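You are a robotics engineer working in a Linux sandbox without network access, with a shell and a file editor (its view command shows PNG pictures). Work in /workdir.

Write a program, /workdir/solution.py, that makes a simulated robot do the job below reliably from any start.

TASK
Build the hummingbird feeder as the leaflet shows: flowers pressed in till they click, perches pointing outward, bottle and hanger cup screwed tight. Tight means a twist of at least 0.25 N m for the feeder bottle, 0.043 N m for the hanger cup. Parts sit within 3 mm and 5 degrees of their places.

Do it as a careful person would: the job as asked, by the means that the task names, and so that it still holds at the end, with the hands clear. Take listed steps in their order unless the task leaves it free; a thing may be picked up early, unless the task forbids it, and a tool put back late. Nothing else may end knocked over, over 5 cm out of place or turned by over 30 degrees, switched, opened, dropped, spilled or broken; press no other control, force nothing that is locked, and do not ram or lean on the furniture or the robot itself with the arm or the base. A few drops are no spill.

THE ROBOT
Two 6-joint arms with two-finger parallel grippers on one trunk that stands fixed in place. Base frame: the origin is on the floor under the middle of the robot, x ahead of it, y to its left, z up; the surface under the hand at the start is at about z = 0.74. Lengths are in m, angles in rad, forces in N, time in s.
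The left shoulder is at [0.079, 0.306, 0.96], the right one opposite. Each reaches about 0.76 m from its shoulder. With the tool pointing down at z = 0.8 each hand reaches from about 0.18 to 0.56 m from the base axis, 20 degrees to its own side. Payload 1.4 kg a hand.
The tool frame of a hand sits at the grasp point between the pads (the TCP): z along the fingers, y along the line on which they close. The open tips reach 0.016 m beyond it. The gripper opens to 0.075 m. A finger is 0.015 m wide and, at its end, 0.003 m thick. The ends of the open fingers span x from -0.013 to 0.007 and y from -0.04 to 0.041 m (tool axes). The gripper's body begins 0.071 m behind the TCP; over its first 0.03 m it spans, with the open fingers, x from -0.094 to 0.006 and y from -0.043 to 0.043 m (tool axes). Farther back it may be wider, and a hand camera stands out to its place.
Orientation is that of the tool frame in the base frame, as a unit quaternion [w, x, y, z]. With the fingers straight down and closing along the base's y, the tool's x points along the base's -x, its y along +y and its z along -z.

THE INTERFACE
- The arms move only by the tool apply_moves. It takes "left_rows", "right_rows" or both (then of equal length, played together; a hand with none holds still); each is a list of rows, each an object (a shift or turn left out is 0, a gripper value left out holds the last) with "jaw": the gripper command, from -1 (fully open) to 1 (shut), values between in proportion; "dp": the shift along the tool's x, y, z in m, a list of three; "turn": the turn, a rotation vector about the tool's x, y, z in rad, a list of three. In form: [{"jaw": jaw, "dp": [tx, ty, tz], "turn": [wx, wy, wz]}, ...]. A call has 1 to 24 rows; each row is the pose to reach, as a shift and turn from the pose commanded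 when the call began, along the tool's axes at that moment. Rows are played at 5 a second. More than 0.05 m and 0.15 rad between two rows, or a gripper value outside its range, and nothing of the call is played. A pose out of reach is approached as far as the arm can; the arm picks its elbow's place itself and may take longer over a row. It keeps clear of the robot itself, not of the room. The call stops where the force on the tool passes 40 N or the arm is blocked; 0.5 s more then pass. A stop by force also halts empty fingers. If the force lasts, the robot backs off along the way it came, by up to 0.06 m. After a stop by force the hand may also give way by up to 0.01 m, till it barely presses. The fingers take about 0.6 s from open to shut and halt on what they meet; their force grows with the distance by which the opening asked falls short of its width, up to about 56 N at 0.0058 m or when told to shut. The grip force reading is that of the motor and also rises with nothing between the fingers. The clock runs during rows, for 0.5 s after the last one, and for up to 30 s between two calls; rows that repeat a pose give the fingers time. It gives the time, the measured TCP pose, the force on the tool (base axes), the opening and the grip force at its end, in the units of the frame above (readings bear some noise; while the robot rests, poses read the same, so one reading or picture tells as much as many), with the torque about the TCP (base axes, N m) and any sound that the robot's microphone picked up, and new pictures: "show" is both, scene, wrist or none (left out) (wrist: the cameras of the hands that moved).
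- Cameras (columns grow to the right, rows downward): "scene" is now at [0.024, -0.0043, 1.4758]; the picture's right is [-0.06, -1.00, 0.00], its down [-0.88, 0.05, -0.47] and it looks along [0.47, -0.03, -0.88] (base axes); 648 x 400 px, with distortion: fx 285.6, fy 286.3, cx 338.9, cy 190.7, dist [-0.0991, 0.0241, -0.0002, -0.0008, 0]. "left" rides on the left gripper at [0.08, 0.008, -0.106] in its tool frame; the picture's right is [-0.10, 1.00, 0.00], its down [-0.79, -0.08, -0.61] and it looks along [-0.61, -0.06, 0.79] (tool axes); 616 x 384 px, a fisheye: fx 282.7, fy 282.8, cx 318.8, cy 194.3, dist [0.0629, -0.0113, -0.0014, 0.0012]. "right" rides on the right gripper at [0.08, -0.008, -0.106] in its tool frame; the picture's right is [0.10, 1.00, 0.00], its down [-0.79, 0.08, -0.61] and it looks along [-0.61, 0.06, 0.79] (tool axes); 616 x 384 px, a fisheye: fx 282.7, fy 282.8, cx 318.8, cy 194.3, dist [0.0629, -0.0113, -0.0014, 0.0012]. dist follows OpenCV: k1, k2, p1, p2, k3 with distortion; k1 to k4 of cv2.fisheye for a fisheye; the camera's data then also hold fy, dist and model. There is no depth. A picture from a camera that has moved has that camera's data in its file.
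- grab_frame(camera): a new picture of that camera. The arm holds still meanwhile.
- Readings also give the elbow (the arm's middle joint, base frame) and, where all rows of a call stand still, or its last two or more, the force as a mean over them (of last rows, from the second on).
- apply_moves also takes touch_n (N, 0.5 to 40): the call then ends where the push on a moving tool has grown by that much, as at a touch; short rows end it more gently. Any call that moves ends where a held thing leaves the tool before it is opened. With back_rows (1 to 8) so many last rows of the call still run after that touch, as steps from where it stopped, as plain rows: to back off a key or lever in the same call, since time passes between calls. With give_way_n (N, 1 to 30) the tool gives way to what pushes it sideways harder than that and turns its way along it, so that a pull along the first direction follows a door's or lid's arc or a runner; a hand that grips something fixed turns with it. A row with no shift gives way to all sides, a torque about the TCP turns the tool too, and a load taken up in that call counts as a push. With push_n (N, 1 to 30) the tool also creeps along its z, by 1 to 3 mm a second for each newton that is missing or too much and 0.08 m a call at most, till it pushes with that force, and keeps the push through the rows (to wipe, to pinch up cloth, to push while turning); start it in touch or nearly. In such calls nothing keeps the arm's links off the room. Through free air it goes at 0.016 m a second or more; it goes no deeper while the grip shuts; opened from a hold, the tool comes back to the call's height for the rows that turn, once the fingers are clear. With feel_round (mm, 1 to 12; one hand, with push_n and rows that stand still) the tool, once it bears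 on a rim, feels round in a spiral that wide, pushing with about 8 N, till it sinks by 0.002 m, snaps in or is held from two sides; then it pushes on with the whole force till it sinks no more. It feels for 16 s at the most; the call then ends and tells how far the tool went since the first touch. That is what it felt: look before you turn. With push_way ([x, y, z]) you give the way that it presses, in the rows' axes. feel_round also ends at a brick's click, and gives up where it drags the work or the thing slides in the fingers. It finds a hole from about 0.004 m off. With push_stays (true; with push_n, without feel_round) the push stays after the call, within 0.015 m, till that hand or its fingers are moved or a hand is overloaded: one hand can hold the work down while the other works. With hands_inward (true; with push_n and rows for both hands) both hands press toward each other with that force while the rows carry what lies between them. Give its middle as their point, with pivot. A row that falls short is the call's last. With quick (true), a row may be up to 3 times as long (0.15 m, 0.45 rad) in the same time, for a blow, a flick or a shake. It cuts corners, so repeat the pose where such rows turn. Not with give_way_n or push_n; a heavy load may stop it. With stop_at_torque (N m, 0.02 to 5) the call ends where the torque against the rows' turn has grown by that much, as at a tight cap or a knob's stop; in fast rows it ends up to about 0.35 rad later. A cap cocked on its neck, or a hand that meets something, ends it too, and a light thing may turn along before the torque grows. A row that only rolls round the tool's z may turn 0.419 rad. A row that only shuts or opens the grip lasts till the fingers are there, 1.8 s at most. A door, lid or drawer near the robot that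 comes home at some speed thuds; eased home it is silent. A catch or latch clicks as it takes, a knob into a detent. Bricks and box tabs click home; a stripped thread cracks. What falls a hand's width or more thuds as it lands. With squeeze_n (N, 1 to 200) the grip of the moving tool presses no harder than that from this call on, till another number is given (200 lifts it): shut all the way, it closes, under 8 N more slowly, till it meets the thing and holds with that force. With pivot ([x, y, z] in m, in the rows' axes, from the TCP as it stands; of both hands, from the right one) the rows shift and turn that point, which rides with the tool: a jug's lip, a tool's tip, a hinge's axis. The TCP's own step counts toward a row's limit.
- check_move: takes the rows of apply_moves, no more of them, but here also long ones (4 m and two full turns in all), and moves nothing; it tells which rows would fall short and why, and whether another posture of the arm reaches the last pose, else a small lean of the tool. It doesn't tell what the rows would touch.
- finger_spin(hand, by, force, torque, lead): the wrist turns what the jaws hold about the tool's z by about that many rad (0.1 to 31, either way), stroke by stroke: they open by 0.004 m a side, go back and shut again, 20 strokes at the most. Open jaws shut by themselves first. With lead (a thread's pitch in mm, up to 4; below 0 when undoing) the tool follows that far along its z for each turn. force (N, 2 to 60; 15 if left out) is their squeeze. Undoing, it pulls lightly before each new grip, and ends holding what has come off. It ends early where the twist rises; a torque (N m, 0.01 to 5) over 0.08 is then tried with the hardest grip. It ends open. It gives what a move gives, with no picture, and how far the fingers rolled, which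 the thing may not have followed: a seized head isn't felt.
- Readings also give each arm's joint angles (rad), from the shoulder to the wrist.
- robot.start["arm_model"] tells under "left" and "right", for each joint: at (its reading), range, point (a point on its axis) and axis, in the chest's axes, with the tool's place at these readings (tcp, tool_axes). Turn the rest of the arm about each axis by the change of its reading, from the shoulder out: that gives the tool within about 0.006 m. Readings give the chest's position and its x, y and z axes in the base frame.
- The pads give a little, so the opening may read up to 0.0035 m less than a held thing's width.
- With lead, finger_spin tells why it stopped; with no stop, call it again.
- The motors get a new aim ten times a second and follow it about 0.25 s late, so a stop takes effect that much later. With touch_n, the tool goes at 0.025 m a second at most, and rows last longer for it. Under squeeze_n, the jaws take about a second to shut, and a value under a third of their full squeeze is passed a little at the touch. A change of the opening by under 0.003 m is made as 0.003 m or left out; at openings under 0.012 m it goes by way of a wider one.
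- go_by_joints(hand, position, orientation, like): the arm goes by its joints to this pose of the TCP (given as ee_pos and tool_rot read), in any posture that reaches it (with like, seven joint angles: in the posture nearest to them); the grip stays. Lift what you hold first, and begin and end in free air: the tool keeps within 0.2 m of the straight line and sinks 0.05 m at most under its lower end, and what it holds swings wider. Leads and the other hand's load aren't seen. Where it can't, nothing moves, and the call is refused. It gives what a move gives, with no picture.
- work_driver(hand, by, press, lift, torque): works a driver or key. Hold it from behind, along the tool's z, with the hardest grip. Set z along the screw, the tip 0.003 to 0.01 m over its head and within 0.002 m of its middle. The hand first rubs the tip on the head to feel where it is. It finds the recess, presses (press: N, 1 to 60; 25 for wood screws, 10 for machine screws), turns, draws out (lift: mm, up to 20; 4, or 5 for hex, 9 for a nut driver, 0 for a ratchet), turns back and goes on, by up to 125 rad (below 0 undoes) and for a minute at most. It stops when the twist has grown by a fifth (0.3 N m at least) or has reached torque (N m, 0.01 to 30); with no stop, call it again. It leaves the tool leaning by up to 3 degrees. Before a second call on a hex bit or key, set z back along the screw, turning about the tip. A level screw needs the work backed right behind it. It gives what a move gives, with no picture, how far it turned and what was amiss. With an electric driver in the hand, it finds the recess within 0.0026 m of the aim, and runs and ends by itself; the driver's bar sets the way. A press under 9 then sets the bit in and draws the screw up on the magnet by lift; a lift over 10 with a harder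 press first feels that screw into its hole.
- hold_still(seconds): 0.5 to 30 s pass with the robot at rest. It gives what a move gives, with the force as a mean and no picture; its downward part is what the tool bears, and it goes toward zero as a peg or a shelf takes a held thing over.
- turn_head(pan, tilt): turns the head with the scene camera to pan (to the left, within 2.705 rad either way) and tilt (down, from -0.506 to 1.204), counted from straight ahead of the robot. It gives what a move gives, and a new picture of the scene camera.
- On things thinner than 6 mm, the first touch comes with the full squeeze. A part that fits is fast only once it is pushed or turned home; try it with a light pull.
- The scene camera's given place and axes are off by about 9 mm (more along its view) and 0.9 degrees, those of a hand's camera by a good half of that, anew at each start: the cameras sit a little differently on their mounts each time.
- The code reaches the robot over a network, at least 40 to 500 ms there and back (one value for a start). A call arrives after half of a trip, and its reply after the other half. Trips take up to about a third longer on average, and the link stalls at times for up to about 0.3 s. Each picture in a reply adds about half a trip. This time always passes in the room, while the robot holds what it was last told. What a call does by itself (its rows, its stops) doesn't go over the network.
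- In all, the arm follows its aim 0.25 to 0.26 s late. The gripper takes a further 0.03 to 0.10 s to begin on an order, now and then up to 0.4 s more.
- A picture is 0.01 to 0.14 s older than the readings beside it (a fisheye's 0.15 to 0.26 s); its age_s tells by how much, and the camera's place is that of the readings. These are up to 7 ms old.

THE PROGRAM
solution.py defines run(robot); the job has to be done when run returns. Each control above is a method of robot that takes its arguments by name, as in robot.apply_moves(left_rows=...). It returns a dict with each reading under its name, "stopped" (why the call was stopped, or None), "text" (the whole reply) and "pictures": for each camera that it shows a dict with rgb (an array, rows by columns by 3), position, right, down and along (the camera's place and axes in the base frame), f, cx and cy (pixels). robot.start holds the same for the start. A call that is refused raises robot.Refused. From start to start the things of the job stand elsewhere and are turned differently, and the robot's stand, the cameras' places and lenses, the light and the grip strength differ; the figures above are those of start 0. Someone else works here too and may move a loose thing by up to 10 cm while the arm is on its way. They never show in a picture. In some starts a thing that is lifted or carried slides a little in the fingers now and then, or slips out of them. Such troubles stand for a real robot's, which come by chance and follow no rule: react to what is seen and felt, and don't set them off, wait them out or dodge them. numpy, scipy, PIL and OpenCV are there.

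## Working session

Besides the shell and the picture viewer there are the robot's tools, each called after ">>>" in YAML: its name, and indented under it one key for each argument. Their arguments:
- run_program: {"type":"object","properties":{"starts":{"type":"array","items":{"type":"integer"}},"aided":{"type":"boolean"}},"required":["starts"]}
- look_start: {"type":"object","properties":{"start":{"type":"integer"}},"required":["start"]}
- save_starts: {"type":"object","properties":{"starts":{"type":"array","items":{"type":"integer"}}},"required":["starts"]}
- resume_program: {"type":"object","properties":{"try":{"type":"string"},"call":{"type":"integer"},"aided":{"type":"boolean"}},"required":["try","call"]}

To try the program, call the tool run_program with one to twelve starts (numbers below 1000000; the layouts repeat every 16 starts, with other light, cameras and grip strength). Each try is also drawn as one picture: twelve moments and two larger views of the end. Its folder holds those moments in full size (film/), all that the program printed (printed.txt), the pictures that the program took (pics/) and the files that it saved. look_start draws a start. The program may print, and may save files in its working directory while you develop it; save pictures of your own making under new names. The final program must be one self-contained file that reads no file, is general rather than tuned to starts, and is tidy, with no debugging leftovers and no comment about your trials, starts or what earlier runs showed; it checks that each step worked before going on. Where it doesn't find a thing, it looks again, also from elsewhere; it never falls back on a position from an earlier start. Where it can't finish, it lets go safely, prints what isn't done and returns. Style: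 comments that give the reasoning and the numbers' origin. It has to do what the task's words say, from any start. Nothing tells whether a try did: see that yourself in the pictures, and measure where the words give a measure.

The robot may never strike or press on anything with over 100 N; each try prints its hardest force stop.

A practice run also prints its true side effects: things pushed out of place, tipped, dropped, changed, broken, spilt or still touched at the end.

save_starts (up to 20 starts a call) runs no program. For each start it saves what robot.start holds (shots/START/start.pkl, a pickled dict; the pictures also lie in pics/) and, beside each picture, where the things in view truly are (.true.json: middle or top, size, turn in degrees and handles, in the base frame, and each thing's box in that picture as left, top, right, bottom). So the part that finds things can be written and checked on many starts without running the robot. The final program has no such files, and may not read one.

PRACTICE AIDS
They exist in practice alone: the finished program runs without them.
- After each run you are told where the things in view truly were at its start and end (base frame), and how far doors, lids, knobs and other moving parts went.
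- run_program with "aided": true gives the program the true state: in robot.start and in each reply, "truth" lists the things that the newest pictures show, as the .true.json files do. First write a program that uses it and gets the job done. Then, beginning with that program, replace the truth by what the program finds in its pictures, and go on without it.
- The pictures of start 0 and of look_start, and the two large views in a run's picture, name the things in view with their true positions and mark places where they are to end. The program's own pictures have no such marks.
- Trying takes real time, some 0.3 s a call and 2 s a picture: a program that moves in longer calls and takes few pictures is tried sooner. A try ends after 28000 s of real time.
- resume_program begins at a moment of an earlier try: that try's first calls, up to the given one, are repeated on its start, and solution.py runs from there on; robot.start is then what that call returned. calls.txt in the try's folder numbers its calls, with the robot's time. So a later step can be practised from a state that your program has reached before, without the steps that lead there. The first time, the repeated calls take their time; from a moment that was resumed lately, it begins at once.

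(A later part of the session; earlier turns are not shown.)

```bash
cd /workdir/dev/src; cat 85_handling.py 90_job.py
```

```text
# ---------------------------------------------------------------- taking, handing over, inserting

FOR_GRIP = spread((1.2 * MM, 0.8 * MM, 1.2 * MM), 0.04)  # allowed misses, along and about the tool's axes
FOR_FIT = spread((0.4 * MM, 0.4 * MM, 1.5 * MM), (0.02, 0.02, 0.012))  # and a part's; the fits have under 1 mm of play


class Handling(Planner):
    def sight(self, arm, *things):
        """A new view from the arm where it stands, which has to show these things."""
        view = arm.view()
        for thing in things:
            if not self.observe(view, thing):
                raise Failed(f"the {arm.side} camera does not find the {thing.kind.name}")

    def reach_for(self, arm, thing, grip, opening):
        """Bring the open fingers round a thing, looking at it on the way."""
        planned = thing.pose() @ grip
        arm.set_jaw(opening)
        before, there = arm.solve(along(planned, [BACK, -0.003]))
        self.go(arm, before, [there])
        for back in (0.018, 0):
            self.sight(arm, thing)
            target = thing.pose() @ grip
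            leave = 1 if thing.parent is None and thing.kind is not BOTTLE else 2  # loose parts lie in tight spots
            if np.linalg.norm(target[:3, 3] - planned[:3, 3]) > leave * 6 * MM or angle_between(target, planned) > leave * 0.12:
                raise Changed(f"the {thing.kind.name} is not where it was")
            arm.glide(target @ shift(z=-back))
            arm.settle(np.eye(4), target @ shift(z=-back), FOR_GRIP)
            if np.linalg.norm(arm.pose()[:3, 3] - (target @ shift(z=-back))[:3, 3]) > 4 * MM:
                raise Failed(f"the {arm.side} hand does not get to the {thing.kind.name}")

    def back_off(self, arm):
        """Draw the hand back along its fingers; where the arm cannot, then upward."""
        for back, up in ((BACK, 0), (BACK / 2, LIFT / 2), (0, LIFT), (BACK / 3, 0)):
            pose = shift(z=up) @ arm.pose() @ shift(z=-back)
            if leeway(arm.line_to(pose, 4)).min() > 0:
                return arm.glide(pose, 0.005)

    def close_on(self, arm, thing, width):
        arm.relax()
        arm.set_jaw(0, squeeze_n=thing.kind.squeeze)
        # The pads give by up to 3.5 mm; gripped over a corner, a part is up to a tenth wider.
        if not width - 4 * MM < arm.width < 1.1 * width + 1.5 * MM:
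            raise Failed(f"the {arm.side} fingers have not closed on the {thing.kind.name}")
        arm.span = width

    def hold(self, arm, thing):
        thing.put(arm.hand, thing.pose(), spread((1 * MM, 2 * MM, 1 * MM), 0.08), SLACK_HELD)
        arm.held = thing

    def open_up(self, arm):
        """Open a little; first the springs are unwound, or the hand would jump."""
        arm.relax()
        arm.set_jaw(arm.span + 8 * MM)
        arm.held = None

    def grasp(self, pick):
        """Close a hand on a thing.  A pick that fails is remembered, so that others are tried first."""
        try:
            self.make_room(pick.arm, pick.thing.middle())
            self.reach_for(pick.arm, pick.thing, pick.grip, pick.opening)
            self.close_on(pick.arm, pick.thing, pick.width)
        except Failed as mishap:
            if not isinstance(mishap, Changed):
                pick.thing.failed.append(pick)
            raise

    def take(self, pick):
        self.grasp(pick)
        self.hold(pick.arm, pick.thing)
        pick.arm.glide(shift(z=LIFT) @ pick.arm.pose(), 0.005)
        self.observe(pick.arm.view(), pick.thing)

    def hand_over(self, giver, k, posture):
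        thing, taker = giver.held, self.other(giver)
        grips = thing.kind.grips
        self.park(taker)
        self.go(giver, posture)
        self.observe(giver.view(), thing)
        self.reach_for(taker, thing, grips.poses[k], grips.widths[k] + 11 * MM)
        self.close_on(taker, thing, grips.widths[k])
        self.hold(taker, thing)
        self.open_up(giver)
        self.back_off(giver)
        self.observe(taker.view(), thing)

    def bring(self, arm, mounts, seats, goals):
        """Hand the held part over until a hand can mount it; gives that arm and the seat."""
        thing = arm.held
        for _ in range(4):
            grip = inverse(thing.value)
            (cost,), (seat,) = self.puts(arm, thing, grip[None], np.array([arm.span]), seats)
            cost = cost if mounts else np.inf
            for depth in (1, 2):
                other_cost, k, posture = self.onward(arm, thing, grip, arm.span, goals, depth)
                if np.isfinite(min(cost, other_cost)):
                    break
            else:
                break
            if cost < other_cost + 1:
                return arm, seat
            self.hand_over(arm, k, posture)
            arm = self.other(arm)
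            mounts = np.isfinite(goals[arm][k])
        raise Failed(f"no hand can mount the {thing.kind.name} as it is held")

    def lay_down(self, arm):
        """Put the held part on a free spot of the table, as low-lying as the grip allows."""
        thing = arm.held
        spots = combos(shift(self.edge + np.array([0.08, 0.14, 0.2])), shift(y=np.arange(-0.42, 0.43, 0.06)))
        spots = spots[self.clearance(spots[:, None, :3, 3] + [0, 0, TABLE + 0.02], thing.shape.radius, table=False) > 0.9 * ROOM]
        turns = combos(turn(Z, circle(8)), turn(Y, np.array([0, -30, 30, -60]) * DEG), turn(X, np.array([0, -30, 30]) * DEG), DOWN, thing.value)
        points = apply(turns, thing.shape.skin(8 * MM)[0])
        middles, heights = points.mean(1), points[..., 2].min(1)
        parts = combos(spots, shift(-middles[:, 0], -middles[:, 1], TABLE + 2 * MM - heights) @ turns)
        hands = parts @ inverse(thing.value)
        postures = arm.solve(np.concatenate([along(hands, [0, BACK]), (shift(z=LIFT) @ hands)[:, None]], 1))
        costs = (awkwardness(postures, ROOM) + np.tile(middles[:, 2] - heights, len(spots)) / 0.004 + hands[:, 2, 2]
                 + np.linalg.norm(hands[:, :3, 3] - [0.38, -0.15 * arm.sign, TABLE], axis=1) / 0.1)
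        self.park(self.other(arm))
        for k in np.argsort(costs)[:min(600, np.isfinite(costs).sum())]:
            if self.hand_clearance(arm, postures[k][None], np.array([arm.span + 8 * MM]), [thing])[0] > 3 * MM:
                self.go(arm, postures[k, 2])
                arm.glide(hands[k], 0.005)
                self.open_up(arm)
                thing.lose()  # it may tumble
                return self.back_off(arm)
        raise Failed(f"there is no room to lay the {thing.kind.name} down")

    def watch(self, arms, thing):
        """Views of a part and the basin from these arms; tells how many showed both."""
        views = [arm.view() for arm in arms]
        return sum([all([self.observe(view, self.basin), self.observe(view, thing)]) for view in views])

    def spot(self, arm, point, ways):
        """Post the other arm's camera across these lines of sight, where it can, and add its own to them.

        Gives the arms that see.
        """
        other = self.other(arm)
        try:
            self.post(other, point, ways, 0.2, without=self.family(self.basin))
        except Failed:
            return [arm]
        ways.append(unit(point - other.camera.pose()[:3, 3]))
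        return [arm, other]

    def insert(self, arm, seat, mouth, inside):
        """Lower the held part toward its seat on the basin; gives the arms that watch it.

        mouth: the height over the seat at which the two first meet.  inside: a height that it only gets to in its hole.
        """
        thing, watchers, aside = arm.held, [arm], np.eye(4)

        def at(height):
            return self.basin.pose() @ seat @ aside @ shift(z=height)

        def height_now():
            return (inverse(at(0)) @ thing.pose())[2, 3]

        self.make_room(arm, self.basin.middle())
        above, pressed = arm.solve(at(np.array([mouth + 0.018, -0.015])) @ inverse(thing.value))
        self.go(arm, above, [pressed])
        self.sight(arm, self.basin)
        ways = [unit(at(mouth)[:3, 3] - arm.camera.pose()[:3, 3])]
        for attempt in range(6):
            # The bottle and the cup hide their ends from their own hand's camera; else it is enough, as a rule.
            for _ in range(2 * thing.kind.screwed if attempt == 0 else attempt < 4):
                watchers = self.spot(arm, at(mouth + 0.01)[:3, 3], ways)
                self.watch(watchers, thing)
            if attempt > 1:  # the pictures must be off, so try round the place that they show
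                aside = shift(*(2.2 if thing.kind is BOTTLE else 1.0) * MM * np.array([np.cos(2.4 * attempt), np.sin(2.4 * attempt)]))
            arm.glide(at(mouth + 0.005) @ inverse(thing.value), 0.005)
            if not self.watch(watchers, thing):
                continue
            arm.settle(thing.value, at(mouth + 0.003), FOR_FIT)
            self.watch(watchers, thing)
            for height in np.arange(mouth + 0.001, 0, -0.002):
                if height_now() > height - 0.0005:
                    arm.settle(thing.value, at(height), FOR_FIT, 3)
                if height_now() > height + 0.0035:
                    break
            self.watch(watchers, thing)
            if height_now() < inside:
                return watchers
            arm.glide(shift(z=mouth + 0.01 - height_now()) @ arm.pose(), 0.005)
        raise Failed(f"the {thing.kind.name} does not go into its seat")




# ---------------------------------------------------------------- the job

class Step:
    """One part to mount.  seats: its poses on its base that are all the same place.  mouth, inside: see insert.
    play: how freely it then sits.  forces: the pushes (N) that it gets."""

    def __init__(self, name, kind, seats, mouth, inside, play, forces=()):
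        self.name, self.kind, self.seats, self.mouth, self.inside = name, kind, seats, mouth * MM, inside * MM
        self.play, self.forces = play, forces


SNUG = spread(0.25 * MM, 0.015)
COVER_STEPS = [Step("cover", COVER, shift(z=0.026) @ turn(Z, THIRDS), 12.6, 3.5, spread((0.6 * MM, 0.6 * MM, 0.2 * MM), (0.003, 0.003, 0.015)), [6])]
FLOWER_STEPS = [Step(f"flower {k + 1}", FLOWER, turn(Z, angle) @ shift(TUBE_CIRCLE * MM, 0, 0.0195) @ turn(Z, circle(12)), 12.7, 7, SNUG,
                     [8, 13, 18, 23, 28]) for k, angle in enumerate(THIRDS)]
PERCH_STEPS = [Step(f"perch {k + 1}", PERCH, seat[None], 18.8, 9, SNUG, [8, 14]) for k, seat in enumerate(PERCH_SEATS)]
BOTTLE_STEPS = [Step("bottle", BOTTLE, shift(z=0.0228) @ turn(Z, circle(12)), 15.8, 13.3, spread(0.3 * MM, 0.005))]
CUP_STEPS = [Step("hanger cup", CUP, shift(z=0.1588) @ turn(Z, circle(12)), 11, 8, SNUG)]


class Job(Sliding):
    def __init__(self, robot):
        super().__init__(robot)
        self.done = {}

    def recover(self):
        """After a mishap: empty hands, clear of everything, and lost parts marked as such."""
        for arm in self.arms:
            if arm.held and arm.width < arm.span - 4 * MM:
                arm.held.lose()
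                arm.held = None
        for arm in sorted(self.arms, key=lambda arm: arm.held is not None):
            if arm.held:
                arm.glide(shift(z=LIFT) @ arm.pose(), 0.005)
                self.lay_down(arm)
            elif self.room(arm, arm.q[None])[0] < 0.5 * ROOM:
                if arm.jaw == 0:
                    self.open_up(arm)
                self.back_off(arm)

    def loose(self, kind):
        return [thing for thing in self.things if thing.kind is kind and thing not in self.done.values()]

    def anchor(self):
        """Mounted parts sit at their seats, but for their play: a cover that has shifted must not mislead."""
        for step in COVER_STEPS + FLOWER_STEPS + PERCH_STEPS + BOTTLE_STEPS:
            thing = self.done.get(step.name)
            if thing:
                seat = step.seats[angle_between(step.seats, thing.value).argmin()]
                if step.kind in (FLOWER, BOTTLE):
                    seat = seat @ turn(Z, to_twist(inverse(seat) @ thing.value)[5])
                thing.put(self.basin, self.basin.pose() @ seat, step.play, SLACK_MOUNTED)
        self.basin.loosen(spread(1 * MM, (0.002, 0.002, 0.02)))

    def fetch(self, steps):
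        """Get a part for one of these steps into a hand that can mount it; gives the arm, the step and the seat."""
        things = self.loose(steps[0].kind)
        seats = np.concatenate([step.seats for step in steps])
        goals = self.goals(things[0], seats, self.arms)
        for attempt in range(3):
            pick = self.plan([thing for thing in things if thing.known], goals)
            if pick is None:
                break
            try:
                self.take(pick)
            except Failed as mishap:
                if isinstance(mishap, Changed) and attempt < 2:
                    self.recover()
                    continue
                if pick.thing.parent is None:
                    pick.thing.lose()
                raise
            arm, seat = self.bring(pick.arm, np.isfinite(goals[pick.arm][pick.index]), seats, goals)
            return arm, min(steps, key=lambda step: np.linalg.norm(step.seats[0, :3, 3] - seat[:3, 3])), seat
        raise Failed(f"there is no way to take and mount a {steps[0].kind.name}")

    def release(self, arm):
        """Leave the held part on the basin."""
        thing = arm.held
        self.open_up(arm)
        thing.put(self.basin, thing.pose(), spread(1.5 * MM, 0.04), SLACK_MOUNTED)
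        self.back_off(arm)

    def mount(self, steps):
        arm, step, seat = self.fetch(steps)
        thing = arm.held
        self.anchor()
        watchers = self.insert(arm, seat, step.mouth, step.inside)
        arm.heard = ""
        for force in step.forces:
            arm.press(thing.middle(), -force * Z)
            if "snap" in arm.heard:
                break
        self.release(arm)
        if not self.watch(watchers, thing) or abs((inverse(self.basin.pose() @ seat) @ thing.pose())[2, 3]) > 3 * MM:
            thing.lose()
            raise Failed(f"the {thing.kind.name} is not on its seat")
        self.done[step.name] = thing

    def work_through(self, steps):
        """These steps, in any order.  Tells whether all are done."""
        mishaps = 0
        while mishaps < 8:
            left = [step for step in steps if step.name not in self.done]
            if not left:
                return True
            try:
                self.mount(left)
            except Failed:
                mishaps += 1
                self.recover()
                self.search([thing for thing in self.things if thing.kind.colour != BOARD])
        return False
```

```bash
cd /workdir/dev/src; cat 40_belief.py 55_kinds.py 60_scene.py
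```

```text
# ---------------------------------------------------------------- the estimate

class Belief:
    """The joint covariance of all estimated quantities."""

    def __init__(self):
        self.nodes, self.covariance = [], np.zeros((0, 0))

    def add(self, node, size):
        start = len(self.covariance)
        self.covariance = np.pad(self.covariance, (0, size))
        self.nodes.append(node)
        return slice(start, start + size)

    def step(self, normal, gradient):
        """One Gauss-Newton step of the iterated Kalman update; gives the covariance that it would leave."""
        drift = np.concatenate([node.drift() for node in self.nodes])
        after = np.linalg.solve(np.eye(len(drift)) + self.covariance @ normal, self.covariance)
        change = after @ (gradient + normal @ drift) - drift
        for node in self.nodes:
            node.step(change[node.slot])
        return (after + after.T) / 2

    def accept(self, covariance):
        self.covariance = covariance
        for node in self.nodes:
            node.prior = node.value


def spread(lengths, angles):
    return np.r_[np.broadcast_to(lengths, 3), np.broadcast_to(angles, 3)]


class Node:
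    """A frame whose pose in its parent frame is estimated."""

    def __init__(self, belief, parent, value, deviation):
        self.belief, self.slot = belief, belief.add(self, len(deviation))
        self.reset(parent, value, deviation)

    def reset(self, parent, value, deviation):
        self.parent, self.value, self.prior = parent, value, value
        self.belief.covariance[self.slot] = self.belief.covariance[:, self.slot] = 0
        self.loosen(deviation)

    def blur(self, deviation):
        return np.diag(np.square(deviation))

    def loosen(self, deviation):
        self.belief.covariance[self.slot, self.slot] += self.blur(deviation)

    def pose(self):
        return self.value if self.parent is None else self.parent.pose() @ self.value

    def motions(self):
        return adjoint(self.pose())

    def jacobian(self):
        """How the frame moves (about the base frame's origin) with each estimated quantity."""
        out = np.zeros((6, len(self.belief.covariance))) if self.parent is None else self.parent.jacobian()
        out[:, self.slot] += self.motions()
        return out

    def drift(self):
        return to_twist(inverse(self.prior) @ self.value)

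    def step(self, change):
        self.value = self.value @ from_twist(change)


# ---------------------------------------------------------------- the kinds of things, and how to hold them

class Grips:
    """Hand poses in a part's frame, with the width between the pads and whether they do for mounting."""

    def __init__(self, shape, spots):
        """spots: (middle between the pads, turns of the closing line y, width, mm from the fingertips, mounts)."""
        poses, widths, mounts = [], [], []
        for middle, turns, width, inset, mount in spots:
            some = combos(shift(*np.multiply(middle, MM)), turns, turn(Y, circle(24)), turn(Z, [0, np.pi]),
                          shift(z=(inset - FINGER[-1, 0]) * MM))
            some = some[self.gap(shape, some, (width + 5) * MM) > 1.5 * MM]
            poses.append(some)
            widths += [width * MM] * len(some)
            mounts.append(-some[:, 2, 2] > mount)
        self.poses, self.widths, self.mounts = np.concatenate(poses), np.array(widths), np.concatenate(mounts)
        # How near the fingers pass the part itself as they come, wide open or barely.
        self.gaps = [[self.gap(shape, pose @ shift(z=[0, -0.01, -0.02]), width + wider).min()
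                      for pose, width in zip(self.poses, self.widths)] for wider in (16 * MM, 9 * MM)]
        self.gaps = np.array(self.gaps)

    @staticmethod
    def gap(shape, poses, opening):
        hand = hand_spheres(opening)
        return (shape.distance(apply(poses, hand[:, :3]), 0.05) - hand[:, 3]).min(1)


class Kind:
    """period: the turn about z after which it looks the same.  tumbles: the orientations to try when it may
    lie any way.  level: it normally stands flat.  squeeze, weight: in N."""

    def __init__(self, name, shape, colour, period, tumbles=None, level=False, spots=(), squeeze=25, weight=0.0, screwed=False):
        self.name, self.shape, self.colour, self.period = name, shape, colour, period
        self.tumbles, self.level, self.squeeze, self.weight, self.screwed = tumbles, level, squeeze, weight, screwed
        self.grips = Grips(shape, spots) if spots else None


def half_turn(count):
    return turn(Z, circle(count, np.pi))


# A grip mounts its part if the fingers point down the part's axis at least this well (a cosine).
# What is to be screwed has to be held straight from behind.
SLANTED, STRAIGHT, NEVER = 0.49, 0.999, 2
BASIN = Kind("basin", basin_shape(), CLEAR, 2 * np.pi / 3, level=True,
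             spots=[((x, y, 15), turn(Z, angle), 16.6, 5.5, NEVER) for (x, y), angle in zip(on_thirds(SOCKET_CIRCLE + 3), THIRDS)])
COVER = Kind("cover", cover_shape(), RED, 2 * np.pi / 3, all_turns(120, 4, 2 * np.pi / 3), level=True,
             spots=[((0, 0, z), half_turn(9), 46.6, 5.5, SLANTED) for z in (12, 14.5)])
FLOWER = Kind("flower", flower_shape(), YELLOW, np.pi / 3, all_turns(100, 2, np.pi / 3),
              spots=[((0, 0, 20), half_turn(3), 22.9, 4.5, SLANTED), ((0, 0, 5), half_turn(6), 7.4, 5, NEVER)])
PERCH = Kind("perch", perch_shape(), GREEN, 2 * np.pi, all_turns(150, 20),
             spots=[((0, 0, 28), half_turn(1), 13.1, 6, SLANTED), ((2, 0, 31), half_turn(1), 13.1, 4.5, SLANTED),
                    ((0, 0, 8), half_turn(2), 10.1, 5, NEVER), ((22, 0, 25), half_turn(1), 5, 5, NEVER),
                    ((31, 0, 25), turn(X, np.pi / 2), 5, 6, NEVER)])
BOTTLE = Kind("bottle", bottle_shape(), RED, 0, all_turns(500, 1), squeeze=45, weight=1.6, screwed=True,
              spots=[((0, 0, z), half_turn(4), 55, 10, mount) for z, mount in ((42, NEVER), (56, NEVER), (80, NEVER), (108, STRAIGHT))])
CUP = Kind("hanger cup", cup_shape(), COPPER, np.pi, all_turns(180, 3, np.pi), squeeze=15, screwed=True,
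           spots=[((0, 0, 24), half_turn(6), 45.2, 6, STRAIGHT), ((0, 0, 5.5), half_turn(6), 18.8, 5, NEVER),
                  ((0, 0, 49), half_turn(1), 3.2, 8, NEVER)])
# The boards that the parts came on are only known as obstacles.
BOARDS = [Kind("bottle rack", rack_shape(), BOARD, 2 * np.pi, level=True),
          Kind("flower board", flower_board_shape(), BOARD, np.pi, level=True),
          Kind("perch board", perch_board_shape(), BOARD, 2 * np.pi, level=True)]
# The gripper's body and roll housing, as far as they hide things from the other camera.
HAND_BODY = Shape([(prism(oblong(-94, 6, -43, 43), -101, -57), NOTHING), (prism(ring(32, 10, (-44, 0)), -200, -100), NOTHING)])

# How far a thing may have shifted unseen: standing flat, lying any way, in the fingers, mounted.
SLACK_LEVEL, SLACK_LOOSE = spread((0.02, 0.02, 0), (0, 0, 0.2)), spread(0.008, 0.15)
SLACK_HELD, SLACK_MOUNTED = spread(3 * MM, 0.15), spread(2.5 * MM, 0.1)


class Thing(Node):
    def __init__(self, belief, kind):
        self.kind, self.shape, self.known, self.slack, self.failed = kind, kind.shape, False, SLACK_LOOSE, []
        super().__init__(belief, None, np.eye(4), np.zeros(6))

    def give(self):
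        """Its motions for shifts along and turns about the axes in which it gives: at its middle, its seat or the pads."""
        seat = np.eye(4) if isinstance(self.parent, Thing) else inverse(self.value)
        axes = adjoint(shift(*self.shape.centre) if self.parent is None else seat)
        axes[5] *= self.kind.period > 0  # no picture shows a round thing's turn about its axis
        return axes

    def blur(self, deviation):
        return self.give() @ super().blur(deviation) @ self.give().T

    def put(self, parent, pose, deviation, slack):
        self.reset(parent, pose if parent is None else inverse(parent.pose()) @ pose, deviation)
        self.known, self.slack = True, slack

    def lose(self):
        self.put(None, self.pose(), SLACK_LOOSE, SLACK_LOOSE)
        self.known = False

    def stand(self, pose, doubt):
        """Level on the table at this place and heading."""
        pose = shift(pose[0, 3], pose[1, 3], TABLE) @ turn(Z, np.arctan2(pose[1, 0], pose[0, 0]))
        self.put(None, pose, spread((doubt, doubt, 1 * MM), (0.003, 0.003, doubt / 0.04)), SLACK_LEVEL)

    def trouble(self, arm):
        """An added cost for each grip: those like one that has failed are tried last."""
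        poses = self.kind.grips.poses
        return sum((3 * ramp(angle_between(poses, pick.grip), 0.7, 0) for pick in self.failed if pick.arm is arm), np.zeros(len(poses)))

    def middle(self):
        return apply(self.pose(), self.shape.centre)[0]


# ---------------------------------------------------------------- what is where

def support(count):
    """The share of an outline that was found; a few points alone prove little."""
    return count[0] / (count[1] + 4)


def evidence(covariance, normal, gradient):
    """The log likelihood, but for a constant, of a measurement under a prior."""
    blend = np.eye(6) + covariance @ normal
    return (gradient @ np.linalg.solve(blend, covariance @ gradient) - np.linalg.slogdet(blend)[1]) / 2


class Fit:
    """A shape, with all that is mounted on it, laid on its edges in a view."""

    def __init__(self, view, members, others, pose, prior, reaches):
        start = pose
        for reach in reaches:
            self.measured = [pose @ local for _, local in members]
            own = [(shape, where) for (shape, _), where in zip(members, self.measured)]
            self.terms = [view.measure(shape, where, others + own, reach) for shape, where in own]
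            normal, gradient, self.count = (sum(values) for values in zip(*self.terms))
            axes = adjoint(pose)
            self.normal, drift = axes.T @ normal @ axes, to_twist(inverse(start) @ pose)
            change = np.linalg.solve(np.eye(6) + prior @ self.normal, prior @ (axes.T @ gradient + self.normal @ drift))
            pose = pose @ from_twist(change - drift)
        self.pose, self.support = pose, support(self.count)
        if members[0][0].glossy.any():
            self.distrust(apply(inverse(pose), view.pose[:3, 3])[0], members[0][0])

    def distrust(self, eye, shape):
        """Reflections shift a glossy outline as a whole, by a millimetre or so; seen end on, it tells no tilt."""
        tilt = 0.01 + 0.1 * ramp(abs(unit(eye - shape.centre)[2]), 0.75, 0.87)
        near = adjoint(self.pose @ shift(z=np.clip(eye[2], 0.02, 0.13) if tilt > 0.02 else shape.centre[2]))
        normal, gradient, count = self.terms[0]
        blend = np.linalg.inv(np.eye(6) + normal @ near @ np.diag(spread(0.6 * MM, tilt) ** 2) @ near.T)
        self.terms[0] = blend @ normal, blend @ gradient, count
        self.normal = adjoint(self.pose).T @ blend @ normal @ adjoint(self.pose)


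MOVED, ANYWHERE = 0.13, 0.3  # how far a thing is sought: others move things by up to 0.1 m
NARROW, WIDE = (5, 4, 3, 2, 2), (12, 10, 8, 6, 4, 3, 2, 2)  # how far (px) edges are sought, step by step


class Scene:
    """Both arms and all things in one estimate, and its update from pictures."""

    def __init__(self, robot):
        self.robot, self.belief, self.chance = robot, Belief(), np.random.default_rng(0)
        self.left, self.right = self.arms = [Arm(robot, self.belief, side) for side in ("left", "right")]
        self.things = [Thing(self.belief, kind) for kind in [BASIN, COVER, BOTTLE, CUP] + [FLOWER, PERCH] * 3 + BOARDS]
        self.basin, self.cover, self.bottle, self.cup = self.things[:4]
        picture = robot.turn_head(pan=0.0, tilt=1.0)["pictures"]["scene"]  # straight ahead shows the whole table
        self.head = Node(self.belief, None, camera_pose(picture), spread((5 * MM, 5 * MM, 9 * MM), 0.012))

    def other(self, arm):
        return self.right if arm is self.left else self.left

    def family(self, thing):
        return [thing] + [part for part in self.things if part.known and part.parent is thing]

    def members(self, thing):
        back = inverse(thing.pose())
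        return [(part.shape, back @ part.pose()) for part in self.family(thing)]

    def bodies(self, without):
        return ([(thing.shape, thing.pose()) for thing in self.things if thing.known and thing not in without]
                + [(shape, arm.pose()) for arm in self.arms if arm.hand not in without
                   for shape in (fingers_shape(arm.width), HAND_BODY)])

    def known_points(self, without, spacing=3 * MM):
        clouds = [apply(thing.pose(), thing.shape.skin(spacing)[0]) for thing in self.things
                  if thing.known and thing not in without and thing.kind.colour != BOARD]
        return np.vstack(clouds + [np.zeros((0, 3))])

    def relative(self, node, other):
        """How a node's pose as seen from another changes with the estimated quantities, in its own axes."""
        return adjoint(inverse(node.pose())) @ (node.jacobian() - other.jacobian())

    def doubt(self, node, other):
        rows = self.relative(node, other)
        return rows @ self.belief.covariance @ rows.T

    def linearised(self, view, nodes, fit):
        """A fit as normal equations for all estimated quantities."""
        normal, gradient = 0, 0
        for node, measured, (node_normal, node_gradient, _) in zip(nodes, fit.measured, fit.terms):
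            own, rows = adjoint(measured), self.relative(node, view.camera)
            weight = own.T @ node_normal @ own
            miss = to_twist(inverse(measured) @ view.pose @ inverse(view.camera.pose()) @ node.pose())
            normal, gradient = normal + rows.T @ weight @ rows, gradient + rows.T @ (own.T @ node_gradient - weight @ miss)
        return normal, gradient

    def update(self, view, nodes, fit):
        for _ in range(3):
            covariance = self.belief.step(*self.linearised(view, nodes, fit))
        self.belief.accept(covariance)
        view.pose = view.camera.pose()

    def see_fingers(self, arm, view):
        """The fingers' outline ties the camera to the hand.  Tells whether it was found."""
        fingers, prior = [(fingers_shape(arm.width), np.eye(4))], self.doubt(arm.hand, arm.camera)
        # The camera may be farther off its place than edges are sought, most of all along its view.
        starts = view.pose @ combos(shift([0, -0.006, 0.006]), shift(y=[0, -0.006, 0.006]), shift(z=[0, -0.012, 0.012]))
        fit = max((Fit(view, fingers, [], start @ inverse(view.pose) @ arm.pose(), prior, (8, 6, 4, 3, 2, 2)) for start in starts),
                  key=lambda fit: fit.support)
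        if fit.support > 0.55:
            self.update(view, [arm.hand], fit)
        return fit.support > 0.55

    def rematch(self, view, thing, reach):
        """Poses near the believed one, shifted and turned on the table, that suit the colours in a view."""
        spacing = 0.7 * match_cell(thing.shape.radius)
        skins = [(apply(local, shape.skin(spacing)[0]), shape.skin(spacing)[1]) for shape, local in self.members(thing)]
        turns = turn(Z, np.arange(-55, 61 if reach < ANYWHERE else 301, 5) * DEG) @ frame(thing.pose()[:3, :3])
        return match_poses([view], np.vstack([s[0] for s in skins]), np.concatenate([s[1] for s in skins]), turns,
                           thing.middle(), reach, (0,) if thing.slack is SLACK_LEVEL else (0, 0.008), 3,
                           self.known_points(self.family(thing)))

    def observe(self, view, thing, reach=MOVED):
        """Update the estimate with a thing's outline in a view.  Tells whether it was found.

        If it is not where it should be, it is sought as far as it may have slid or, by reach, been moved.
        """
        view.pose = view.camera.pose()
        family, members, pose = self.family(thing), self.members(thing), thing.pose()
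        others, tight, slack = self.bodies(family), self.doubt(thing, view.camera), thing.blur(thing.slack)
        sure = 0.5 if thing.kind is BOTTLE else 0.62  # reflections break up the bottle's outline
        fit = Fit(view, members, others, pose, tight, NARROW)
        if fit.support < sure + 0.15 and reach:
            starts = [pose]
            if fit.support < sure and thing.parent is None:
                starts += self.rematch(view, thing, reach)
            elif fit.support < sure:
                starts += list(pose @ from_twist(1.5 * np.vstack([np.eye(6), -np.eye(6)]) * thing.slack @ thing.give().T))
            for start in starts:
                wide = Fit(view, members, others, start, tight + slack, WIDE)
                if wide.support > fit.support + (0.06 if start is pose or thing.parent is None else 0.12):
                    fit = wide
                if fit.support > sure + 0.15:
                    break
        if fit.support < sure - 0.15:
            return False
        miss = fit.normal @ to_twist(inverse(pose) @ fit.pose)
        moved = evidence(tight + slack, fit.normal, miss) > evidence(tight, fit.normal, miss) + 3
        if moved and fit.support < sure - 0.05:
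            return False
        if moved and thing.slack is SLACK_LEVEL:
            thing.stand(fit.pose, 0.02)
        elif moved:
            thing.put(thing.parent, fit.pose, thing.slack, thing.slack)
        self.update(view, family, fit)
        if thing.slack is SLACK_LOOSE:
            self.ground(thing)
        return True

    def ground(self, thing):
        """A loose part that is found near the table's top, or under it, rests on it."""
        points = apply(thing.pose(), thing.shape.vertices)
        lowest = points[points[:, 2].argmin()]
        miss = TABLE - lowest[2]
        if miss > -3 * MM:
            row = np.r_[Z, np.cross(lowest, Z)] @ thing.jacobian() / (1.5 * MM)
            self.belief.accept(self.belief.step(np.outer(row, row), row * miss / (1.5 * MM)))

    def identify(self, views, place, things):
        """Which of these unplaced things lies at a place, and how.  The arm is still at the last view."""
        tried = []
        for thing in {thing.kind: thing for thing in things}.values():
            kind = thing.kind
            points, colours = kind.shape.skin(0.7 * match_cell(kind.shape.radius))
            level = turn(Z, circle(round(kind.period / (3 * DEG)), kind.period)) if kind.level else None
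            for turns in (level, kind.tumbles):
                if turns is None or (kind.level and turns is not level and tried[-1][0] > 0.55):
                    continue
                flat = turns is level
                # Both views together tell most, but only where the arm's error is the same in both.
                poses = [pose for some, heights in ((views, (0, 0.005, 0.01)), (views[:1], (0,)), (views[1:], (0,)))
                         for pose in match_poses(some, points, colours, turns, place, 0.02 + 0.7 * kind.shape.radius,
                                                 (0,) if flat else heights, 2 if flat else 4, self.known_points(()))]
                fits = [self.judge(views, kind.shape, pose, flat) + (thing, flat) for pose in poses]
                tried.append(max(fits, key=lambda entry: entry[0]))
        score, pose, thing, flat = max(tried, key=lambda entry: entry[0])
        for twist in self.chance.normal(0, spread(2 * MM, 0.18), (12, 6)):  # out of a false minimum
            if 0.4 < score < 0.82 and not flat:
                start = pose @ shift(*thing.shape.centre) @ from_twist(twist) @ shift(*-thing.shape.centre)
                score, pose = max((score, pose), self.judge(views, thing.shape, start, flat), key=lambda entry: entry[0])
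        if score < (0.48 if thing.kind.colour == BOARD or thing.kind is BOTTLE else 0.6):
            return None
        if thing.kind is BOTTLE:  # it is eight-sided and lies on one of its flats
            pose = pose @ turn(Z, np.arctan2(pose[2, 1], pose[2, 0]))
        if flat:
            thing.stand(pose, 3 * MM)
        else:
            thing.put(None, pose, spread(3 * MM, 0.1), SLACK_LOOSE)
        self.observe(views[-1], thing, 0)
        return thing

    def judge(self, views, shape, pose, flat):
        """A guessed pose refined on the views in turn, each of which may be off by its own error; and its support."""
        members, others, counts = [(shape, np.eye(4))], self.bodies(()), []
        doubt = prior = np.diag((spread((0.01, 0.01, 2 * MM), (0.005, 0.005, 0.1)) if flat else spread(8 * MM, 0.25)) ** 2)
        for view, reaches in zip(views * 2, (WIDE, WIDE, WIDE[2:], WIDE[2:])):
            fit = Fit(view, members, others, pose, doubt, reaches)
            doubt = np.linalg.inv(np.linalg.inv(prior) + fit.normal) + np.diag(spread(2.5 * MM, 0.01) ** 2)
            pose, counts = fit.pose, counts + [fit.count]
            if len(counts) == 2 and max(map(support, counts)) < 0.3:
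                break
        return support(sum(counts[-2:])), pose
```

```bash
cd /workdir/dev/src; cat 70_motion.py 75_finder.py
```

```text
# ---------------------------------------------------------------- paths

DECK = (0.145, 0.41, 0.925)  # the robot's own deck, from the head camera: front, half width, top
SHY = 0.025  # by check_move, the robot keeps its arms this far from the deck's front
ROOM = 0.02  # clearance sought on free paths: the arm runs up to 0.01 m off its aim
WALL_YS = np.arange(-0.7, 0.6, 0.02)


def from_deck(points):
    return np.linalg.norm(np.maximum(np.stack([points[..., 0], abs(points[..., 1]), points[..., 2]], -1) - DECK, 0), axis=-1)


def from_refusal(arm, postures, opening):
    """How far the arm, by its readings, stays from where the robot stops it before the deck."""
    centres, radii = arm_spheres(arm.origin @ link_frames(arm.sign, postures), opening)
    return (from_deck(centres - SHY * X) - radii).min(-1)


class Motion(Scene):
    """Clearances, routes, and places to look from."""

    def __init__(self, robot):
        super().__init__(robot)
        self.wall, self.edge = np.full(len(WALL_YS), 9.0), 0.0  # x of the leaflets' feet and the table's near edge
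        self.wary = 0.045  # the arms' bulk keeps this much farther from the leaflets; less once they are calibrated

    def clearance(self, centres, radii, without=(), limit=ROOM, table=True):
        """The least gap from each set of spheres (..., n, 3) to the room and the things that nobody holds."""
        x, y, z = np.moveaxis(centres, -1, 0)
        lean = np.minimum(0.25 * (z - TABLE), 0.055) - self.wary * ramp(radii, 0.003, 0.01)
        wall = np.hypot(np.maximum(np.interp(y, WALL_YS, self.wall) + lean - x, 0), np.maximum(z - TABLE - 0.27, 0))
        # Brushing the table does no harm, so it counts as 2 mm farther away.
        gap = np.minimum(np.minimum(z - TABLE + 2 * MM if table else 1, np.minimum(wall, from_deck(centres))) - radii, limit)
        radii = np.broadcast_to(radii, gap.shape)
        for thing in self.things:
            if thing.known and thing not in without and all(thing is not arm.held for arm in self.arms):
                near = np.linalg.norm(centres - thing.middle(), axis=-1) < thing.shape.radius + radii + limit
                for some in (near & (radii < 0.008), near & (radii >= 0.008)):
                    if some.any():
                        reach = limit + radii[some].max()
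                        distance = thing.shape.distance(apply(inverse(thing.pose()), centres[some]), reach)
                        gap[some] = np.minimum(gap[some], distance - radii[some])
        return gap.min(-1)

    def spheres(self, arm, postures, opening=None):
        """Spheres round the arm and what it holds."""
        frames = arm.joints.frames(postures)
        centres, radii = arm_spheres(frames, arm.width if opening is None else opening)
        if arm.held:
            points = apply(arm.held.value, arm.held.shape.skin(8 * MM)[0])
            centres = np.concatenate([centres, apply(frames[..., 5, :, :], points)], -2)
            radii = np.r_[radii, np.full(len(points), 2 * MM)]
        return centres, radii

    def room(self, arm, postures, elbow_room=0.0):
        """The arm's clearance in these postures; the other arm counts as nearer by elbow_room."""
        centres, radii = self.spheres(arm, postures)
        other_centres, other_radii = self.spheres(self.other(arm), self.other(arm).q)
        apart = np.array([gaps(some, radii, other_centres, other_radii).min() for some in centres])
        return np.min([self.clearance(centres, radii), apart - elbow_room, from_refusal(arm, postures, arm.width)], 0)

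    def free(self, arm, corners, ends):
        """Whether a path keeps its distance; near its ends it only has to gain on their own clearance."""
        legs = [np.linspace(a, b, int(abs(b - a).max() / 0.045) + 2) for a, b in zip(corners, corners[1:])]
        postures = np.vstack(legs)
        places = arm.read_pose(postures)[:, :3, 3]
        needed = np.minimum(*(gap - 2 * MM + 0.15 * np.linalg.norm(places - places[k], axis=1) for k, gap in zip((0, -1), ends)))
        needed = np.minimum(needed, 0.9 * ROOM)
        return all((self.room(arm, postures[k::3]) >= needed[k::3]).all() for k in range(min(3, len(postures))))

    def route(self, arm, goal, then=()):
        """Corners of a free path to a posture, or None: straight, over the top, or by a random detour.

        then: postures that the robot also has to allow, straight on from there.
        """
        ends = self.room(arm, np.array([arm.q, goal]))
        poses = arm.joints.frames(np.array([arm.q, goal]))[:, 5]
        lifts = shift([0, -0.03, -0.07], 0, [0.04, 0.08, 0.1])
        raised = [[[]] + [[q] for q in arm.solve(np.vstack([lifts @ pose, pose @ shift(z=[-0.045])])) if leeway(q) > 0] for pose in poses]
        # Far from its ends a path stays high if it can, as something may have been moved under it.
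        far = np.linalg.norm(poses[0, :2, 3] - poses[1, :2, 3]) > 0.08
        low = (poses[:, 2, 3] < TABLE + 0.085) & far
        ways = [a + b for a, b in sorted(((a, b) for a in raised[0] for b in raised[1]),
                                         key=lambda way: (np.array([len(way[0]), len(way[1])]) != low).sum())]
        for _ in range(40):
            detour = (arm.q + goal) / 2 + self.chance.normal([0, -0.25, 0, 0, 0, 0], 0.3)
            if leeway(detour) > 0:
                ways.append(raised[0][self.chance.integers(len(raised[0]))] + [detour] + raised[1][self.chance.integers(len(raised[1]))])
        free = (way + [goal] for way in ways if self.free(arm, [arm.q] + way + [goal], ends))
        return next((way for way in islice(free, 3) if arm.allowed(way + list(then))), None)

    def go(self, arm, goal, then=()):
        corners = self.route(arm, goal, then)
        if corners is None:
            raise Failed(f"the {arm.side} arm finds no free way")
        arm.travel(corners)

    def park(self, *arms):
        """To the side, out of the other arm's way and the head camera's sight."""
        for arm in arms:
            goal = arm.solve((shift(0.24, -0.47 * arm.sign, 0.96) @ turn(Z, -0.5 * arm.sign) @ DOWN)[None])[0]
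            if abs(goal - arm.q).max() > 0.1:
                self.go(arm, goal)

    def make_room(self, arm, point):
        if np.linalg.norm(self.other(arm).pose()[:2, 3] - point[:2]) < 0.4:
            self.park(self.other(arm))

    def look(self, arm, *where, **how):
        self.post(arm, *where, **how)
        return arm.view()

    def post(self, arm, point, unlike=(), distance=0.16, height=0.03, without=()):
        """Take the arm's camera near a point, from a direction unlike the given ones.

        height: the hand stays that far above the table, for things not yet known.
        """
        turns = combos(turn(Z, circle(12)), turn(Y, np.array([10, -15, -35]) * DEG), turn(X, np.array([-25, 0, 25]) * DEG), DOWN)
        # Above the picture's middle, so that the fingers stay short of the point and do not hide it.
        aims = [np.array([0, -np.sin(up), np.cos(up)]) * distance * k for up in (0.15, 0.32, 0.48) for k in (1, 1.15, 1.35, 1.6)]
        poses = shift(*point) @ combos(turns, shift(*-apply(arm.camera.value, np.array(aims)).T))
        postures = arm.solve(poses)
        eyes = (poses @ arm.camera.value)[:, :3, 3]
        ways = unit(point - eyes)
        cost = (np.linalg.norm(point - eyes, axis=1) / 0.04 + 0.6 * np.linalg.norm(postures - arm.q, axis=1)
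                + 4 * ramp(ways[:, 2], -0.5, -0.2) + sum(4 * ramp(ways @ way, 0.5, 1.0) for way in unlike))
        good = np.flatnonzero((leeway(postures) > 0.1) & (poses[:, 2, 3] > TABLE + height + 0.02))
        other = self.spheres(self.other(arm), self.other(arm).q)
        for some in np.array_split(good[np.argsort(cost[good])], len(good) // 20 + 1):
            sight = point - ways[some, None] * np.arange(0.03, 0.13, 0.008)[:, None]
            seen = np.minimum(self.clearance(sight, 0.0, without), gaps(sight, 0.0, *other).min(-1)) > 6 * MM
            for k in some[seen]:
                corners = self.room(arm, postures[k][None], 0.025)[0] > 0.8 * ROOM and self.route(arm, postures[k])
                if corners:
                    return arm.travel(corners)
        raise Failed(f"the {arm.side} arm finds no place to look from")


# ---------------------------------------------------------------- finding the things

class Finder(Motion):
    """Calibration, and the search for things: coarsely from the head, then closely from the hands."""

    def overview(self):
        self.park(*self.arms)
        picture = self.robot.grab_frame(camera="scene")["pictures"]["scene"]
        return View(picture, self.head, colour_cast(picture["rgb"]))

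    def overviews(self):
        """Ever more views of the table, for as long as something is missing."""
        yield self.overview()
        for y in (-0.1, -0.3, -0.5, 0.1, 0.3):
            for x in (self.edge + 0.06, self.edge + 0.22):
                point = np.array([x, y, TABLE])
                try:
                    yield self.look(self.nearer(point), point, distance=0.27, height=0.09)
                except Failed:
                    pass

    def nearer(self, point):
        """The arm on that side; the other one makes room."""
        arm = self.left if point[1] > 0 else self.right
        self.make_room(arm, point)
        return arm

    def map_table(self, view):
        """Where the leaflets stand (they are far less red than wood), and where the table begins."""
        xs = np.arange(0.14, 0.95, 0.004)
        a, b = chroma(view.from_above(xs, WALL_YS, TABLE))
        paper = np.cumsum((a - view.cast[0] < 0.1) & (a - view.cast[0] > -0.2) & (xs[:, None] > 0.4), 0)
        span = 20
        step = paper[2 * span:] - 2 * paper[span:-span] + paper[:-2 * span]
        step[np.cumsum(np.cumsum(step > 0.6 * span, 0) > 0, 0) > span] = 0  # the nearest step counts
        feet = np.where(step.max(0) > 0.6 * span, xs[span:-span][step.argmax(0)], 9.0)
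        self.wall = ndimage.minimum_filter1d(ndimage.median_filter(feet, 3), 3)
        wood = (b - view.cast[1] > 0.3)[:, abs(WALL_YS) < 0.3].mean(1)
        self.edge = xs[np.cumsum(wood - 0.5)[xs < 0.5].argmin()]

    def calibrate(self):
        """Both hands look at the basin from many sides, which shows the errors of their joints and cameras."""
        for view in self.overviews():
            if view.camera is self.head:
                self.map_table(view)
                overview = view
            self.basin.stand(shift(0.45), 0.2)
            if self.observe(view, self.basin, ANYWHERE):
                break
        else:
            raise Failed("the basin is nowhere to be seen")
        for arm in self.arms:
            ways, found, fingers = [], 0, 0
            self.park(self.other(arm))
            while found < 5 or fingers < 3:
                if len(ways) == 12:
                    raise Failed(f"the {arm.side} camera does not make out the basin and its own fingers")
                arm.jaw = 0.02 if fingers == 1 else FULL_OPENING
                view = self.look(arm, self.basin.middle(), ways, 0.2, 0.09 if found < 2 else 0.07)
                ways.append(unit(self.basin.middle() - view.pose[:3, 3]))
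                if fingers < 3:
                    fingers += self.see_fingers(arm, view)
                found += self.observe(view, self.basin)
        overview.pose = self.head.pose()
        self.map_table(overview)
        self.wary = 0.008

    def patches(self, view, kind):
        """Places where a view shows a kind's colour that no known thing explains, strongest first."""
        xs, ys = np.arange(self.edge - 0.05, 0.8, 3 * MM), np.arange(-0.68, 0.5, 3 * MM)
        board = kind.colour == BOARD
        plane = TABLE + (0.008 if board else min(kind.shape.radius / 2, 0.02))
        like = likeness(kind.colour, view.from_above(xs, ys, plane), view.cast)
        if board:
            like = like - ndimage.gaussian_filter(like, 25)
        like = like * (xs[:, None] < np.interp(ys, WALL_YS, self.wall) - 0.008)
        for thing in self.things:
            if thing.known and (thing.kind.colour != BOARD or board):
                covered = stamp(view.onto_plane(apply(thing.pose(), thing.shape.skin(3 * MM)[0]), plane), xs, ys)
                like = like * (1 - cv2.dilate(covered, np.ones((5, 5), np.uint8)))
        blur = min(kind.shape.radius / 2, 0.025) / (3 * MM)
        like = ndimage.gaussian_filter(like, blur)
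        i, j = np.nonzero((like == ndimage.maximum_filter(like, int(3 * blur))) & (like > 0.07))
        return np.c_[xs[i], ys[j], np.full(len(i), plane)][np.argsort(-like[i, j])]

    def inspect(self, place, things):
        """Close views of a place, and which of the things they show."""
        arm, kind = self.nearer(place), things[0].kind
        views, ways = [], []
        for _ in range(3):
            views.append(self.look(arm, place, ways, 0.27 if kind.colour == BOARD else 0.17, 0.07))
            ways.append(unit(place - views[-1].pose[:3, 3]))
            self.recheck(views[-1], place)
            if len(views) == 1 and kind.colour != BOARD:
                near = [spot for spot in self.patches(views[0], kind) if np.linalg.norm(spot - place) < 0.05]
                if not near:
                    return
                place = min(near, key=lambda spot: np.linalg.norm(spot - place))
            if len(views) > 1 and self.identify(views[-2:], place, things):
                return

    def recheck(self, view, place):
        """Known things next to a place steady the camera's pose."""
        for thing in self.things:
            if thing.known and thing.parent is None and thing.kind.colour != BOARD:
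                if np.linalg.norm(thing.middle() - place) < 0.1 + thing.shape.radius:
                    self.observe(view, thing, 0)

    def centred(self, view, place, kind):
        """A board's patch may lie anywhere along it; this gives its middle."""
        if kind.colour != BOARD:
            return place
        points, colours = kind.shape.skin(0.7 * match_cell(kind.shape.radius))
        pose = match_poses([view], points, colours, turn(Z, circle(30, np.pi)), place, 0.08, (0,), 1, self.known_points(()))[0]
        return np.r_[pose[:2, 3], place[2]]

    def forget_moved(self, view):
        """Loose parts whose colour is gone from their place in the head camera's view count as unknown."""
        if not self.observe(view, self.basin) and not self.observe(view, self.basin, ANYWHERE):
            self.basin.stand(self.basin.pose(), 0.03)
        for thing in self.things[1:]:
            if thing.known and thing.parent is None and thing.kind.colour != BOARD:
                points = apply(inverse(view.pose) @ thing.pose(), thing.shape.skin(3 * MM)[0])
                in_sight = apply(view.pose, 0.7 * points)[:, 0].min() > DECK[0]
                if in_sight and likeness(thing.kind.colour, view.sample(view.project(points)[None]), view.cast).mean() < 0.12:
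                    thing.known = False

    def search(self, things):
        """Check the head camera's view for changes, and find those of the things whose place is not known."""
        for view in self.overviews():
            if view.camera is self.head:
                self.forget_moved(view)
            for colour in (RED, COPPER, YELLOW, GREEN, BOARD):
                tried = []
                while len(tried) < 6:
                    missing = [thing for thing in things if not thing.known and thing.kind.colour == colour]
                    places = [place for place in (self.patches(view, missing[0].kind) if missing else ())
                              if all(np.linalg.norm(place - old) > 0.6 * missing[0].shape.radius for old in tried)]
                    if not places:
                        break
                    tried.append(places[0])
                    try:
                        self.inspect(self.centred(view, places[0], missing[0].kind), missing)
                    except Failed:
                        pass
            if all(thing.known or thing.kind.colour == BOARD for thing in things):
                return
```

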